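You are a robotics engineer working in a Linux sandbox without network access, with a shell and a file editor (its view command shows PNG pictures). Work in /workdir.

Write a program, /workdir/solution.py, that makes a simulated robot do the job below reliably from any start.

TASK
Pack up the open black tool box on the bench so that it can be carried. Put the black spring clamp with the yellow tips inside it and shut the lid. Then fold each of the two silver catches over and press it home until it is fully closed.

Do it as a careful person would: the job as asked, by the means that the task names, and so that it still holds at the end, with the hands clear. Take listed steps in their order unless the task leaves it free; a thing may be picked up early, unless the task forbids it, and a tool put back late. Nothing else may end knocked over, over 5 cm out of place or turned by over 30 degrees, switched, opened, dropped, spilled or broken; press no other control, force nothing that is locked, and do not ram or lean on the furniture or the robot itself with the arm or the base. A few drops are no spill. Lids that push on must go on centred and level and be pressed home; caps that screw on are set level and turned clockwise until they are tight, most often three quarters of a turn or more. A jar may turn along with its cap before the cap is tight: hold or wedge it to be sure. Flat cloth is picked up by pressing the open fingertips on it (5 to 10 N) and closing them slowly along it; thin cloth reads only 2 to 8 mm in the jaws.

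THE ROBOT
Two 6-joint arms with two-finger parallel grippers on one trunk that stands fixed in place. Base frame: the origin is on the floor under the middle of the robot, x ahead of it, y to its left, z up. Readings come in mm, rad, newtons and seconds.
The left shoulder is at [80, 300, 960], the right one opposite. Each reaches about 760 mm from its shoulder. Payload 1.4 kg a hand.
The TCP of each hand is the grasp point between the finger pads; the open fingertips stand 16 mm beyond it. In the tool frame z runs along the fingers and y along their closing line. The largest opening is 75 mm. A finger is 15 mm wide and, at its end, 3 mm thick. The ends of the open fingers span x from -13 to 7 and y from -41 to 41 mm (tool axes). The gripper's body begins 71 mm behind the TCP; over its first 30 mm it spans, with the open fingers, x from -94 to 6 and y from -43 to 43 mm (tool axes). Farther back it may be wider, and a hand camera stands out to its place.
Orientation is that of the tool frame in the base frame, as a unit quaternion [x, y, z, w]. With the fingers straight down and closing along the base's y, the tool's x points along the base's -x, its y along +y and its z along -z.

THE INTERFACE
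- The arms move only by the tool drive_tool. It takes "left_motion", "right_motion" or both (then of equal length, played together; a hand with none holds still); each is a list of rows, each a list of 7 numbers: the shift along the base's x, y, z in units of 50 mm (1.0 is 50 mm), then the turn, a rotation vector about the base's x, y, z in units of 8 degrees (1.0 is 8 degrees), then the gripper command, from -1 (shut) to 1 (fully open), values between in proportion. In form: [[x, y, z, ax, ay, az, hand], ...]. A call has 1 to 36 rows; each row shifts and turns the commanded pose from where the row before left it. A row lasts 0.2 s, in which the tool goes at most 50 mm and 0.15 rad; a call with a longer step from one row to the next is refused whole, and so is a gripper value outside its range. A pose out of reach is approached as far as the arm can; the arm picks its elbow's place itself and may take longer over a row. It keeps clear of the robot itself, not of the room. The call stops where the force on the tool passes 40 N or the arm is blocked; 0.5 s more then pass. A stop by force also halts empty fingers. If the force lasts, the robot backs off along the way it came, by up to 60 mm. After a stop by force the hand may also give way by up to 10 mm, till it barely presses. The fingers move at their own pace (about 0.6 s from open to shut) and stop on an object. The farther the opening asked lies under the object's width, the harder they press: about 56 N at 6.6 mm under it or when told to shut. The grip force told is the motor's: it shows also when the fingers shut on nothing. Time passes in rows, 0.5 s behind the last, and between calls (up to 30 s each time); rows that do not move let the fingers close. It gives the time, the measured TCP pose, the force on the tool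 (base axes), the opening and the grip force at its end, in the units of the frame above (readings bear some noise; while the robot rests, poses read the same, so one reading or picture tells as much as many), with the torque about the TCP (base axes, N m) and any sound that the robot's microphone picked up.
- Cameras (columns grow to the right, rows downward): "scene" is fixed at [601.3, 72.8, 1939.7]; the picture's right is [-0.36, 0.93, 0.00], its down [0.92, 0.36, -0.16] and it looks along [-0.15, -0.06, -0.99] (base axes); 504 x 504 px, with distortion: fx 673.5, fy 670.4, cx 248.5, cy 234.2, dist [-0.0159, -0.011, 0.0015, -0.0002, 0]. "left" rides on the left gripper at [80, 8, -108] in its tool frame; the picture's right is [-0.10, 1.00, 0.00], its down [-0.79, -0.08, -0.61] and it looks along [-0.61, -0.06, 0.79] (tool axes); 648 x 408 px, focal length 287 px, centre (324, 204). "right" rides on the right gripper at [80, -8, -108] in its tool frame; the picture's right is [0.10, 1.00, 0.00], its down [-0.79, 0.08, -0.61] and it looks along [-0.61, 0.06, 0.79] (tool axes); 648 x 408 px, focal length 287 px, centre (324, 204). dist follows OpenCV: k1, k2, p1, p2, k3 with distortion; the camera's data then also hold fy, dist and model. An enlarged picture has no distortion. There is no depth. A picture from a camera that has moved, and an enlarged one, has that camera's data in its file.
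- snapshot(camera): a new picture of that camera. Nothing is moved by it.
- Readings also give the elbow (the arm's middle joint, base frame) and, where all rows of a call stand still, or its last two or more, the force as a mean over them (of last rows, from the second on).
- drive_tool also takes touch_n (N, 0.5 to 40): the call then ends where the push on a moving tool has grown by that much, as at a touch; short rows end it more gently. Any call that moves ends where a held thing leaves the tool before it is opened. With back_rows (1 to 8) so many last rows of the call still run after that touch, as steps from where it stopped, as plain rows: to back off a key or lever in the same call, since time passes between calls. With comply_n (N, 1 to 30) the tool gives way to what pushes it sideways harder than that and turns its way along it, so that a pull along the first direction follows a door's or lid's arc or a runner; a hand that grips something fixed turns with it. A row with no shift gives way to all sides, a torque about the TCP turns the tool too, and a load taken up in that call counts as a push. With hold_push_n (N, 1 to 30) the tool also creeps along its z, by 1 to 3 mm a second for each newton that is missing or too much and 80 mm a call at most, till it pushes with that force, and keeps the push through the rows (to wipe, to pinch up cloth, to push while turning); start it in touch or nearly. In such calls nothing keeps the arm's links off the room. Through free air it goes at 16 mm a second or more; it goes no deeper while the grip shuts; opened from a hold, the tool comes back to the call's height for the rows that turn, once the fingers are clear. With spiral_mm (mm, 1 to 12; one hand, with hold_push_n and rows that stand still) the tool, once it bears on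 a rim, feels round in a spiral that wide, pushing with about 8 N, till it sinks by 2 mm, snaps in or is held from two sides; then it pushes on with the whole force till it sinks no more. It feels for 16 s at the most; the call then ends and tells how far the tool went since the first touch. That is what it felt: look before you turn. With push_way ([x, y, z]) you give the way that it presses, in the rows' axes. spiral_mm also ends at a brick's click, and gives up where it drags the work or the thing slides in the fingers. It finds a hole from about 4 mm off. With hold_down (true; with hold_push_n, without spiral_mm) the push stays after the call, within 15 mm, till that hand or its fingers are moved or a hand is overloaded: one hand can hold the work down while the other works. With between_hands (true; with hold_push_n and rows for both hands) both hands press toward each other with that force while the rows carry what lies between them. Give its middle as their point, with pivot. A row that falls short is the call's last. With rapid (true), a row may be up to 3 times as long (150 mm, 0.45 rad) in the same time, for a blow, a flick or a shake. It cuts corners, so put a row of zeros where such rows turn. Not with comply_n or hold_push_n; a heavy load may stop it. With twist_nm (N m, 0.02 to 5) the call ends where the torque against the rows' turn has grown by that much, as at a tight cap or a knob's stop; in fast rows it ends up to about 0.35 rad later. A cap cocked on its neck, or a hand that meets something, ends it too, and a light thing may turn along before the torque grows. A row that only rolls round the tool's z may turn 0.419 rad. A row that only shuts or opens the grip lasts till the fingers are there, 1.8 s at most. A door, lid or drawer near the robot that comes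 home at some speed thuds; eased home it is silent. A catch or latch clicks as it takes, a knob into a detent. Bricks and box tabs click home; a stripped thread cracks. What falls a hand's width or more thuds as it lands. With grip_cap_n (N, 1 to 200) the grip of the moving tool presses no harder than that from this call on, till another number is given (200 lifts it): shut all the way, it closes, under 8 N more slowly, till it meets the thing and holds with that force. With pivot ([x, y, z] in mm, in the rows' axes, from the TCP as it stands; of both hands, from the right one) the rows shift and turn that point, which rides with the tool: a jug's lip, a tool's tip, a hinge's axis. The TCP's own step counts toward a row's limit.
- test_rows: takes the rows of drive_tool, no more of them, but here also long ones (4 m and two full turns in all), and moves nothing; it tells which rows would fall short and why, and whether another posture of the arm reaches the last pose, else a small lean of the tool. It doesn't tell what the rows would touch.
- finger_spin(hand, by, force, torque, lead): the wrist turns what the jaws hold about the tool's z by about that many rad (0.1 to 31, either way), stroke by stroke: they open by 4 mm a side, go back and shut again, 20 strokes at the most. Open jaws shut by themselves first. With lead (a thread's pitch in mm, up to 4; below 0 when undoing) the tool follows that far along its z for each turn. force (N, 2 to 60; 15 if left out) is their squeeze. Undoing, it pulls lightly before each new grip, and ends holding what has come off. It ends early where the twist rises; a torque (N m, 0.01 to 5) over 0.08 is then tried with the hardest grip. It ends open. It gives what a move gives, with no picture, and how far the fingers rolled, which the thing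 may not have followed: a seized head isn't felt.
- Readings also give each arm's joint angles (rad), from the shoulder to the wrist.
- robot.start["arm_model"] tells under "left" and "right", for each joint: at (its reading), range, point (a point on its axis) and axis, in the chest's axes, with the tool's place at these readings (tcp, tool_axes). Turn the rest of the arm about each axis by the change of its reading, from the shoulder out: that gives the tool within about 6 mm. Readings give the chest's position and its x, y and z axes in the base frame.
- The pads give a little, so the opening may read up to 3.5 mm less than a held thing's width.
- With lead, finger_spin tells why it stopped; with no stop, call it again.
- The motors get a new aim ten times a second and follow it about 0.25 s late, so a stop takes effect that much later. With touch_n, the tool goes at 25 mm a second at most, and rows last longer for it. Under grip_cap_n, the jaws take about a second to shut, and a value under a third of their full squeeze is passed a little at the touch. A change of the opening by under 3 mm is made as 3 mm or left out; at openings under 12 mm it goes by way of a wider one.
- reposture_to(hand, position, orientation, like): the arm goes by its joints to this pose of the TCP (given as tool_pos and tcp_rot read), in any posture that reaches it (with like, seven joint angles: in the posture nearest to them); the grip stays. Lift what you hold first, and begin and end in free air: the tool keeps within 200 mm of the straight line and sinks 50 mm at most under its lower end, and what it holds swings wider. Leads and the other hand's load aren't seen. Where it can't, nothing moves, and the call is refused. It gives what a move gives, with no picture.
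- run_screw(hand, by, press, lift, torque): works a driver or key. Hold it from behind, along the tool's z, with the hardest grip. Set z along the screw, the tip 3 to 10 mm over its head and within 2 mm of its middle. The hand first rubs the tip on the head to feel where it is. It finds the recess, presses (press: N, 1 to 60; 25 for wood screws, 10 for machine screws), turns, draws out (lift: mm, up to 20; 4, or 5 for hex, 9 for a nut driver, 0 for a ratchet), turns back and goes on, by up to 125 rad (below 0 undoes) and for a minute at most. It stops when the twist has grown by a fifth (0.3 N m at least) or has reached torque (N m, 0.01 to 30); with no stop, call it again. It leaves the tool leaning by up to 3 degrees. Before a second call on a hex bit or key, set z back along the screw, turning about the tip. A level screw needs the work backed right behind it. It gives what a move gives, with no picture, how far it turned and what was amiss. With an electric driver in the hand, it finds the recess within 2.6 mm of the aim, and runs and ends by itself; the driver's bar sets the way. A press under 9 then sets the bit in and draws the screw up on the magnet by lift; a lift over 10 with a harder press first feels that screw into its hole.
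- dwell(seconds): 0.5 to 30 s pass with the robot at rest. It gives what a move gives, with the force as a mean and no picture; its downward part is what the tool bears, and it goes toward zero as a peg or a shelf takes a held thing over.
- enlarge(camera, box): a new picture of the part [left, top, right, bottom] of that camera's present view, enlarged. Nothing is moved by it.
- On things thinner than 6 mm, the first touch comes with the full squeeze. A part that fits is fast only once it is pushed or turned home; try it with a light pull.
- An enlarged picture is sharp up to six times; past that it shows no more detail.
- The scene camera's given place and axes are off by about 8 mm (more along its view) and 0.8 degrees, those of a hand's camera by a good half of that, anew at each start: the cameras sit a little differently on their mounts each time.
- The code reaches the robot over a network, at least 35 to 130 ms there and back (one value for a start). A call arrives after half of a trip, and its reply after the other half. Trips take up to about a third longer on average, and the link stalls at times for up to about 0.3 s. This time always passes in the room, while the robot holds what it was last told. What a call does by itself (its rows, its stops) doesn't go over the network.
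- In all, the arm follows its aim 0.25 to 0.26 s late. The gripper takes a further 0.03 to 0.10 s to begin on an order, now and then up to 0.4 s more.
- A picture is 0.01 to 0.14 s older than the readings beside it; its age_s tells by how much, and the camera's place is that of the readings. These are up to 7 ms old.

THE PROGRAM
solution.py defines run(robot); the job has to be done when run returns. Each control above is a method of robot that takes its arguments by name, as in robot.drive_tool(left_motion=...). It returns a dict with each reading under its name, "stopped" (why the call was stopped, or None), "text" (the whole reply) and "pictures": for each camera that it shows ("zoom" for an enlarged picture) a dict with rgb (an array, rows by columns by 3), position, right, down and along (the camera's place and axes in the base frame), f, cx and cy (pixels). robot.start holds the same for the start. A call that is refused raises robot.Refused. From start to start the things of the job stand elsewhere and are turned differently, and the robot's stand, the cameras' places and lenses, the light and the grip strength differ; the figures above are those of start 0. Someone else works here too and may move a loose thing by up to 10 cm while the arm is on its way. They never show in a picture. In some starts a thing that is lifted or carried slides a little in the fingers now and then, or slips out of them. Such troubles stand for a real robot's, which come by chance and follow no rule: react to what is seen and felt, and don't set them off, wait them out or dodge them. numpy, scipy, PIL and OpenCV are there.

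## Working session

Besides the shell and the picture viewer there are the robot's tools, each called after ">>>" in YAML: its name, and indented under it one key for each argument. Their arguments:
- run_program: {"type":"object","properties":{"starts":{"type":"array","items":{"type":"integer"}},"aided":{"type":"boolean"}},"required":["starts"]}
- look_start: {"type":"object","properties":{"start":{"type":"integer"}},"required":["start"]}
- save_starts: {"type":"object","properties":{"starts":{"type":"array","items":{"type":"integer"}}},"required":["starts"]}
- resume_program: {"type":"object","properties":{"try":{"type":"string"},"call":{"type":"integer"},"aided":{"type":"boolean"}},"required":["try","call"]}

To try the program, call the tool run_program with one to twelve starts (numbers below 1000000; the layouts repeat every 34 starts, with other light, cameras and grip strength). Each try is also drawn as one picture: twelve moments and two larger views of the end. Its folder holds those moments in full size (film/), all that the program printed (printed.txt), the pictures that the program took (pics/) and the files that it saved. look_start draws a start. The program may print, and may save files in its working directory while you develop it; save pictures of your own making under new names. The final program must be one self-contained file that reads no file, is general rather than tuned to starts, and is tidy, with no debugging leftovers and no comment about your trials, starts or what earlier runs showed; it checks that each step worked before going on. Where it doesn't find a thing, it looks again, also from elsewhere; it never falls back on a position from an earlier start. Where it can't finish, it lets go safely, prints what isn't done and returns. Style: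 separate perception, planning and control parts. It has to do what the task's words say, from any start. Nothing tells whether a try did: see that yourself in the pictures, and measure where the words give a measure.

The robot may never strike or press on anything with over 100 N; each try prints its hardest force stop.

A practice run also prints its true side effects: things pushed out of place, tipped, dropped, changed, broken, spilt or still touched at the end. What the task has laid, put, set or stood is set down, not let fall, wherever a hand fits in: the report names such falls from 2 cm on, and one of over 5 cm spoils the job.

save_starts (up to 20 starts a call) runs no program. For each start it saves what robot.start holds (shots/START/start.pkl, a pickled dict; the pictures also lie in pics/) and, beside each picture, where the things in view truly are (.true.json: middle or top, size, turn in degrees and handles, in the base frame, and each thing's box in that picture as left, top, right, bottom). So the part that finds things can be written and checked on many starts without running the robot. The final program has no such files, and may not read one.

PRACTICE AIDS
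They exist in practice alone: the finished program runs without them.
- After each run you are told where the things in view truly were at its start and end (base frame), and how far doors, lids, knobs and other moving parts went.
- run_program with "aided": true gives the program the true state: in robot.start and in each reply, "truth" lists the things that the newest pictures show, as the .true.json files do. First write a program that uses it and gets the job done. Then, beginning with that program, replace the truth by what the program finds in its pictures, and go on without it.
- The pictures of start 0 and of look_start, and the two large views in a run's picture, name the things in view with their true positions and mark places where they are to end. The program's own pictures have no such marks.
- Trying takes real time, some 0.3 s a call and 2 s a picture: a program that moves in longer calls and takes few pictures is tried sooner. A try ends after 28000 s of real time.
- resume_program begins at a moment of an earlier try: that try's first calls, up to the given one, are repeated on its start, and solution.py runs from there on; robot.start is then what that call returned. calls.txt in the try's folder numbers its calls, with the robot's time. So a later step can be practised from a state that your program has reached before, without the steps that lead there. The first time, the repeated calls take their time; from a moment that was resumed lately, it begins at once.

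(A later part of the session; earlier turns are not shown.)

```bash
cd /workdir && wc -l src/*.py dev/*.py && cat build.sh
```

```text
   105 src/p0_geometry.py
    50 src/p1_shapes.py
   262 src/p2_vision.py
   111 src/p3_finding.py
   109 src/p3b_eyes.py
   261 src/p4_planning.py
   220 src/p5_moves.py
   122 src/p6_control.py
   262 src/p7_task.py
     8 dev/a.py
    96 dev/base.py
    53 dev/cal.py
    49 dev/cal2.py
    52 dev/cal3.py
    33 dev/col.py
    59 dev/dv.py
    32 dev/e1.py
    22 dev/e2.py
    17 dev/e3.py
    37 dev/e4.py
    43 dev/e5.py
    21 dev/e6.py
     8 dev/ed.py
    23 dev/fake.py
    30 dev/hd.py
   129 dev/lib.py
    81 dev/log.py
    12 dev/mont.py
    98 dev/old_control.py
    22 dev/rect.py
     2 dev/stop_clamp.py
    13 dev/t.py
    11 dev/t2.py
  2453 total
#!/bin/bash
# usage: build.sh [extra dev files appended]
cd /workdir; cat src/p*.py "$@" > solution.py; python3 -c "import ast;ast.parse(open('solution.py').read())"
```

```bash
cd /workdir && cat src/p0_geometry.py src/p1_shapes.py src/p2_vision.py
```

```text
"""Packs the tool box: clamp in, lid shut, both catches folded over and pressed home.

Lengths are in mm. The box frame has its origin on the bench under the middle of the box,
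x along the box, y toward the catches and z up. The clamp frame has its origin on the bench
under the clamp's rivet and x toward the jaws.
"""
from collections import namedtuple
from contextlib import suppress
from functools import partial

import cv2
import numpy as np
from scipy.spatial.transform import Rotation

# =============================================================================== geometry

X, Y, Z = np.eye(3)


def unit(v):
    v = np.asarray(v, float)
    return v / np.maximum(np.linalg.norm(v, axis=-1, keepdims=True), 1e-12)


def dot(a, b):
    return (a * b).sum(-1)


def turn(vector):
    """The rotation matrix of a rotation vector (rad)."""
    return Rotation.from_rotvec(vector).as_matrix()


def turn_vector(matrix):
    return Rotation.from_matrix(matrix).as_rotvec()


def grid(*axes):
    """All combinations of the given values, one in each row."""
    return np.stack([a.ravel() for a in np.meshgrid(*axes, indexing="ij")], -1).astype(float)


def resample(corners, spacing):
    """Evenly spaced points along a polyline, and its direction at each."""
    corners = np.asarray(corners, float)
    ends = np.r_[0, np.cumsum(np.linalg.norm(np.diff(corners[:, :3], axis=0), axis=1))]
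    count = max(1, round(ends[-1] / spacing))
    at = (np.arange(count) + 0.5) * ends[-1] / count
    points = np.stack([np.interp(at, ends, column) for column in corners.T], -1)
    return points, unit(np.diff(corners[:, :3], axis=0))[np.searchsorted(ends, at) - 1]


class Pose:
    """A position and an orientation, or an array of them."""

    def __init__(self, position=(0, 0, 0), axes=np.eye(3)):
        self.p = np.asarray(position, float)
        self.R = np.asarray(axes, float)

    @staticmethod
    def flat(x, y, z, yaw):
        return Pose((x, y, z), turn(yaw * Z))

    @property
    def yaw(self):
        return np.arctan2(self.R[..., 1, 0], self.R[..., 0, 0])

    def at(self, point):
        """One local point, in outer coordinates."""
        return self.p + (self.R @ np.asarray(point, float)[..., None])[..., 0]

    def place(self, points):
        """A list of local points, in outer coordinates."""
        return self.p[..., None, :] + np.asarray(points, float) @ np.swapaxes(self.R, -1, -2)

    def local(self, points):
        """Outer points, in local coordinates."""
        return (points - self.p) @ self.R

    def __matmul__(self, inner):
        return Pose(self.at(inner.p), self.R @ inner.R)

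    def __getitem__(self, index):
        return Pose(self.p[index], np.broadcast_to(self.R, self.p.shape + (3,))[index])

    def inverse(self):
        back = np.swapaxes(self.R, -1, -2)
        return Pose(-(back @ self.p[..., None])[..., 0], back)

    def shifted(self, shift):
        return Pose(self.p + shift, self.R)

    def nudged(self, change):
        """Shifted by change[:3] and turned on the spot by change[3:], both in outer axes."""
        return Pose(self.p + change[..., :3], turn(change[..., 3:]) @ self.R)

    def change_to(self, other):
        return np.r_[other.p - self.p, turn_vector(other.R @ self.R.T)]

    def distance_to(self, other, radius):
        """How far at most the points within a radius go on the way to another pose."""
        change = self.change_to(other)
        return np.linalg.norm(change[:3]) + radius * np.linalg.norm(change[3:])


# ================================================================================= shapes

BENCH_HEIGHT = 860.0
BOX_HALF_LENGTH, BOX_HALF_WIDTH, BOX_HEIGHT, BOX_FLOOR = 196.0, 100.5, 121.5, 6.0
BOX_TAPER, BOX_WALL = 5.7, 4.0
LID_HINGE, LID_OPEN = (0.0, -106.0, 124.0), 105.0
LID_HALF_LENGTH, LID_DEPTH, LID_HEIGHT = 199.0, 207.0, 54.0
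LID_HANDLE = (-85.0, 90.0, 50.0), (85.0, 120.0, 82.0)
CATCH_PLACES, CATCH_HINGE, CATCH_OPEN = (-112.0, 112.0), (107.0, 91.0), 100.0
CATCH_HALF_WIDTH, CATCH_LENGTH, CATCH_FACE = 16.6, 62.0, 7.0
FULL_OPENING = 75.0
FINGERTIP = np.array([0.0, 0.0, 16.0])

# A finger's sections: tool z, lowest tool x and thickness. Its other edge runs straight along FINGER_EDGE.
FINGER = np.array([(16, -5, 2.1), (8, -12.2, 3.6), (0, -18.7, 5.1), (-11, -25.5, 7), (-28, -36.6, 14.1),
                   (-42, -60, 20), (-52, -96, 21), (-66, -96, 21)])
FINGER_EDGE = 6.4

# Middle lines of one half of the clamp: x, y, z and radius.
CLAMP_ARM = np.array([(-70, 35, 12, 6), (-40, 28.5, 12, 7), (-15, 22, 12, 7), (5, 20, 12, 6.5), (33, 19.5, 12, 6.5),
                      (50, 14, 12, 6.5)])
CLAMP_SLEEVE = np.array([(-83, 40.3, 12, 7), (-38, 36.1, 12, 7)])
CLAMP_JAWS = np.array([(49, 0, 12, 8.5), (68, 0, 12, 8.5)])
CLAMP_LEVEL = 12.0
MIRROR = np.array([1, -1, 1, 1])


def lid_pose(box, angle):
    """The lid's frame: origin on the hinge, y toward its front edge, z out of its top."""
    return box @ Pose(LID_HINGE, turn(np.radians(angle) * X))


def catch_pose(box, place, angle):
    """A catch's frame: origin on its hinge, z along the plate, y out of the face that is pressed."""
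    return box @ Pose((place, *CATCH_HINGE), turn(-np.radians(angle) * X))


def finger_points(opening):
    """Points on the outer faces of both fingers, in the tool frame."""
    return np.array([(x, side * (opening / 2 + thickness), z)
                     for side in (-1, 1) for z, low, thickness in FINGER
                     for x in np.linspace(low, FINGER_EDGE, int((FINGER_EDGE - low) / 18) + 2)])


def clamp_balls():
    """The clamp as balls (x, y, z, radius) in its own frame."""
    lines = (CLAMP_ARM, CLAMP_ARM * MIRROR, CLAMP_SLEEVE, CLAMP_SLEEVE * MIRROR, CLAMP_JAWS)
    return np.vstack([resample(line, 9)[0] for line in lines] + [(0, y, CLAMP_LEVEL, 10) for y in (-6, 6)])


# ============================================================================= perception

SHADE, YELLOW, BLUE = 0, 1, 2


class View:
    """A picture with its camera. Its maps are low on dark things, low on yellow things and high on white things."""

    def __init__(self, picture, pose=None):
        axes = np.column_stack([picture["right"], picture["down"], picture["along"]])
        self.pose = pose or Pose(picture["position"], Rotation.from_matrix(axes).as_matrix())
        self.focus = np.array([picture["f"], picture.get("fy", picture["f"])])
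        self.centre = np.array([picture["cx"], picture["cy"]]) - 0.5
        self.distortion = picture.get("dist")
        rgb = cv2.GaussianBlur(np.asarray(picture["rgb"], np.float32), (0, 0), 0.8)
        red, green, blue = cv2.split(rgb)
        yellow = (np.minimum(red, green) - blue - 0.7 * np.abs(red - green)) / (np.maximum(red, green) + 60)
        self.maps = np.dstack([1.4 * np.log(rgb.mean(2) + 50), -4 * yellow, np.log(blue + 30)])
        self.usable = np.ones(red.shape, np.uint8)

    def project(self, points, pose=None):
        """Pixel places of points; those behind the camera land far outside the picture."""
        seen = (pose or self.pose).local(points)
        flat = seen[..., :2] / np.maximum(seen[..., 2:], 1.0)
        if self.distortion is not None:
            k1, k2, p1, p2, k3 = self.distortion
            x, y = np.moveaxis(np.clip(flat, -1, 1), -1, 0)
            r = x * x + y * y
            bend = k1 * r + k2 * r ** 2 + k3 * r ** 3
            flat = flat + np.stack([x * bend + 2 * p1 * x * y + p2 * (r + 2 * x * x),
                                    y * bend + 2 * p2 * x * y + p1 * (r + 2 * y * y)], -1)
        return np.clip(self.centre + self.focus * flat, -2e4, 2e4)

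    def hide(self, points):
        """Leaves the part of the picture that these points enclose out of all fits."""
        ahead = points[self.pose.local(points)[:, 2] > 10]
        if len(ahead) > 2:
            outline = cv2.convexHull(self.project(ahead).astype(np.int32))
            cv2.fillConvexPoly(self.usable, outline, 0)
            cv2.polylines(self.usable, [outline], True, 0, 14)

    def hide_balls(self, balls, margin):
        for ball, pixel, seen in zip(balls, self.project(balls[:, :3]), self.pose.local(balls[:, :3])):
            if seen[2] > ball[3] + margin:
                radius = self.focus[0] * (ball[3] + margin) * np.linalg.norm(seen) / seen[2] ** 2
                cv2.circle(self.usable, (int(pixel[0]), int(pixel[1])), int(min(radius, 2000)), 0, -1)

    def shows(self, pixels):
        height, width = self.usable.shape
        u, v = np.moveaxis(np.round(pixels).astype(int), -1, 0)
        inside = (u > 2) & (v > 2) & (u < width - 3) & (v < height - 3)
        return inside & (self.usable[v.clip(0, height - 1), u.clip(0, width - 1)] > 0)


def sample(image, pixels):
    """Values of an image at a two-dimensional array of pixel places."""
    return cv2.remap(image, pixels.astype(np.float32), None, cv2.INTER_LINEAR, borderMode=cv2.BORDER_REPLICATE)


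class Edges:
    """Points on edges of a thing. Toward `outward` the edge's map rises; if not `signed`, it may also fall."""

    def __init__(self, points, tangents, outward, channel=SHADE, signed=True):
        self.points, self.tangents = points, tangents
        self.outward = np.broadcast_to(outward, points.shape)
        self.channel = np.broadcast_to(channel, len(points))
        self.signed = np.broadcast_to(signed, len(points))

    def columns(self):
        return self.points, self.tangents, self.outward, self.channel, self.signed

    def __getitem__(self, index):
        return Edges(*(column[index] for column in self.columns()))

    @staticmethod
    def join(parts):
        return Edges(*map(np.concatenate, zip(*(part.columns() for part in parts))))

    def placed(self, pose):
        return Edges(pose.place(self.points), self.tangents @ pose.R.T, self.outward @ pose.R.T,
                     self.channel, self.signed)

    def normals(self, view, camera):
        """Unit vectors across the edges in the picture, pointing outward."""
        pixels = view.project(self.points, camera)
        across = unit(view.project(self.points + self.tangents, camera) - pixels)[:, ::-1] * [1, -1]
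        side = dot(across, view.project(self.points + self.outward, camera) - pixels)
        return across * np.where(side < 0, -1, 1)[:, None]


class Fit:
    """How a model lies on a picture: its parameters, and what share of how many edge points is found."""

    def __init__(self, x, support=0.0, count=0):
        self.x, self.support, self.count = x, support, count


def edge_offsets(view, edges, pixels, normals, reach):
    """For each edge point, how far across it the best matching edge lies, and how strong that is (0 to 1)."""
    steps = np.arange(-reach - 2, reach + 3.0)
    places = pixels[:, None] + steps[:, None] * normals[:, None]
    profiles = sample(view.maps, places)[np.arange(len(pixels)), :, edges.channel]
    slope = (profiles[:, 2:] - profiles[:, :-2]) / 2
    slope = np.where(edges.signed[:, None], slope, np.maximum(slope, -0.7 * slope))
    before, here, after = slope[:, :-2], slope[:, 1:-1], slope[:, 2:]
    strength = np.clip(here / 0.12, 0, None) * (here >= before) * (here > after) * view.shows(places[:, 2:-2])
    best = np.argmax(np.sqrt(strength) * np.exp(-(steps[2:-2] / (reach + 1)) ** 2), axis=1)
    pick = np.arange(len(pixels)), best
    between = 0.5 * (before - after)[pick] / np.minimum((before - 2 * here + after)[pick], -1e-6)
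    return steps[2:-2][best] + between.clip(-1, 1), np.minimum(strength[pick], 1)


def refine(view, edges_for, camera_for, spread, x, reaches):
    """Moves the parameters x until the model's edges lie on the picture's; `spread` is their prior."""
    fit = Fit(x)
    for reach in reaches:
        camera = camera_for(x)
        edges = edges_for(camera)
        edges = edges[view.shows(view.project(edges.points, camera))]
        if len(edges.points) < 12:
            return Fit(x)
        pixels, normals = view.project(edges.points, camera), edges.normals(view, camera)
        offsets, strength = edge_offsets(view, edges, pixels, normals, reach)
        slopes = np.stack([dot(view.project(edges.points, camera_for(x + step)) - pixels, normals)
                           for step in np.diag(spread / 100)], -1) * 100
        step = np.zeros(len(x))
        for width in (reach, reach / 2, reach / 4):
            weights = 0.25 * strength / (1 + ((offsets - slopes @ step) / max(width, 0.8)) ** 2) ** 2
            information = slopes.T @ (slopes * weights[:, None]) + np.eye(len(x))
            step = np.linalg.solve(information, slopes.T @ (weights * offsets) - x / spread)
        x = x + step * spread
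        support = np.mean(np.minimum(2 * strength, 1) * np.exp(-((offsets - slopes @ step) / 2) ** 2))
        fit = Fit(x, support, len(offsets))
    return fit


def fit_model(view, edges_for, camera_for, spread, guesses=None, tries=5):
    """Lays a model on a picture. camera_for(x) gives the camera in the model's frame for parameters x."""
    spread = np.asarray(spread, float)
    if guesses is None:
        guesses = np.random.default_rng(0).normal(size=(3000, len(spread))) * spread
    camera = camera_for(0 * spread)
    edges = edges_for(camera)
    edges = edges[view.shows(view.project(edges.points, camera))]
    starts = [0 * spread]
    if len(edges.points) >= 12:
        edges = edges[::max(1, len(edges.points) // 120)]
        blurred = cv2.GaussianBlur(view.maps, (0, 0), 4.0)
        across = 5 * edges.normals(view, camera)
        cameras = camera_for(guesses)
        pixels = view.project(edges.points, Pose(cameras.p[:, None], cameras.R))
        rise = sample(blurred, pixels + across) - sample(blurred, pixels - across)
        rise = rise[:, np.arange(len(across)), edges.channel] * view.shows(pixels)
        rise = np.where(edges.signed, rise, np.maximum(rise, -0.5 * rise))
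        starts += list(guesses[np.argsort(-np.tanh(rise / 0.5).mean(1))[:tries]])
    fits = [refine(view, edges_for, camera_for, spread, x, (12, 8, 5, 3, 3)) for x in starts]
    return max(fits, key=lambda fit: fit.support * fit.count - np.sum((fit.x / spread) ** 2))


def finger_edges(opening):
    """The outline of both fingers as the hand camera sees it, in the tool frame."""
    parts = []
    for side in (-1, 1):
        inner = side * opening / 2
        back = [(FINGER_EDGE, inner + side * thickness, z) for z, _, thickness in FINGER[:6]]
        slant = [(FINGER_EDGE, inner, FINGERTIP[2])] + [(low, inner, z) for z, low, _ in FINGER[:5]]
        tip = [slant[0], back[0]]
        for line, outward, spacing in ((tip, Z, 0.7), (slant, -side * Y, 2.5), (back, side * Y, 2.0)):
            parts.append(Edges(*resample(line, spacing), outward))
    return Edges.join(parts)


def rounded_ring(half_x, low_y, high_y, radius, z):
    """Points round a level rectangle with round corners."""
    corners = ((half_x - radius, high_y - radius), (radius - half_x, high_y - radius),
               (radius - half_x, low_y + radius), (half_x - radius, low_y + radius))
    ring = [(x + radius * np.cos(a), y + radius * np.sin(a), z)
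            for quarter, (x, y) in enumerate(corners) for a in np.pi / 2 * (quarter + np.linspace(0, 1, 4))]
    return np.vstack([ring, resample(ring + ring[:1], 25)[0]])


def plate_edges(x, half_width, y, low, high, sides=(0, 1, 2, 3), signed=True):
    """The rim of a bright upright plate that faces along y; its sides count from the lower one."""
    corners = np.array([(x - half_width, y, low), (x + half_width, y, low), (x + half_width, y, high),
                        (x - half_width, y, high), (x - half_width, y, low)])
    lines = (resample(corners[side:side + 2], 4) for side in sides)
    return Edges.join([Edges(points, tangents, np.cross(tangents, Y), SHADE, signed) for points, tangents in lines])


def rounded_block(centre, half_sizes, radius, yaw=0.0):
    """Points on the round corners of a level block."""
    ways = unit(grid([0, 1, 2], [0, 1, 2], [0, 1, 2])[1:])
    corners = grid([-1, 1], [-1, 1], [-1, 1])[:, None] * (np.subtract(half_sizes, radius) + radius * ways)
    return Pose.flat(*centre, yaw).place(corners.reshape(-1, 3))


def outline_edges(view, solids, camera, spacing, channel):
    """The common outline of convex solids, each given by points on it."""
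    outlines = []
    for solid in solids:
        solid = solid[camera.local(solid)[:, 2] > 15]
        if len(solid) > 2:
            pixels = view.project(solid, camera).astype(np.float32)
            order = cv2.convexHull(pixels, returnPoints=False)[:, 0]
            outlines.append((solid[np.r_[order, order[0]]], pixels[order]))
    parts = []
    for corners, own in outlines:
        points, tangents = resample(corners, spacing)
        outward = unit(np.cross(tangents, points - camera.p))
        outward *= np.sign(dot(outward, points - corners.mean(0)))[:, None]
        free = [all(polygon is own or cv2.pointPolygonTest(polygon, tuple(pixel), False) < 0 for _, polygon in outlines)
                for pixel in view.project(points + 8 * outward, camera)]
        parts.append(Edges(points, tangents, outward, channel)[np.array(free)])
    return parts


def box_solids(lid):
    """Points on the box's body and on its lid, in the box frame."""
    body = [rounded_ring(BOX_HALF_LENGTH - inset, inset - BOX_HALF_WIDTH, BOX_HALF_WIDTH - inset, 5, z)
            for inset, z in ((BOX_TAPER, 0), (0, BOX_HEIGHT))]
    cover = [rounded_ring(LID_HALF_LENGTH - inset, 2 + inset, LID_DEPTH - inset, 11, z)
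             for inset, z in ((0, 3), (3.2, LID_HEIGHT - 5.4), (8.6, LID_HEIGHT))]
    return np.vstack(body), lid_pose(Pose(), lid).place(np.vstack(cover))


def box_edges(view, lid, catches):
    """A function that gives the edges which the box shows to a camera, in the box frame."""
    solids, cover = box_solids(lid), lid_pose(Pose(), lid)

    def edges_for(camera):
        parts = outline_edges(view, solids, camera, 8, SHADE)
        for part in parts:
            part.signed = cover.local(part.points)[:, 2] < (LID_HEIGHT / 2 if lid < 45 else np.inf)
        for place, angle in zip(CATCH_PLACES, catches):
            if cover.local(camera.p)[1] > LID_DEPTH + 30 and angle > 45:
                low, sides = (-12.5, (0, 1, 2, 3)) if lid > 6 else (2, (1, 2, 3))
                parts.append(plate_edges(place, 19.7, LID_DEPTH + 4.3, low, 22.4, sides).placed(cover))
            if camera.p[1] > BOX_HALF_WIDTH + 80 and angle > 45:
                parts.append(plate_edges(place, 23, CATCH_HINGE[0], 96, 125, (1, 2, 3) if lid > 6 else (1, 3)))
            if camera.p[1] > BOX_HALF_WIDTH:
                plate = plate_edges(0, CATCH_HALF_WIDTH, CATCH_FACE, 6, CATCH_LENGTH - 4, (1, 3), signed=False)
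                parts.append(plate.placed(catch_pose(Pose(), place, angle)))
        return Edges.join(parts)

    return edges_for


def clamp_edges(view):
    """A function that gives the outlines of the clamp's yellow parts and of its rivet, in the clamp frame."""
    sleeve = rounded_block((-60.7, 38.6, CLAMP_LEVEL), (24.9, 6.4, 9.9), 5.5, np.radians(-6.5))
    solids = sleeve, sleeve * [1, -1, 1], rounded_block((58.1, 0, CLAMP_LEVEL), (10.2, 7.5, 11.5), 2.5)
    spokes = np.array([(np.cos(a), np.sin(a), 0) for a in np.radians(np.arange(0, 360, 30))])
    rivet = Edges(6.2 * spokes + (0.8, 0, 22.5), np.cross(Z, spokes), -spokes)
    arms = np.vstack([resample(line, 4)[0] for line in (CLAMP_ARM, CLAMP_ARM * MIRROR)])

    def edges_for(camera):
        edges = Edges.join([rivet, *outline_edges(view, solids, camera, 3, YELLOW)])
        rays, centres = edges.points - camera.p, arms[:, :3] - camera.p
        nearest = np.minimum(rays @ centres.T / dot(rays, rays)[:, None], 1)[..., None] * rays[:, None]
        return edges[(np.linalg.norm(nearest - centres, axis=-1) > arms[:, 3]).all(1)]

    return edges_for
```

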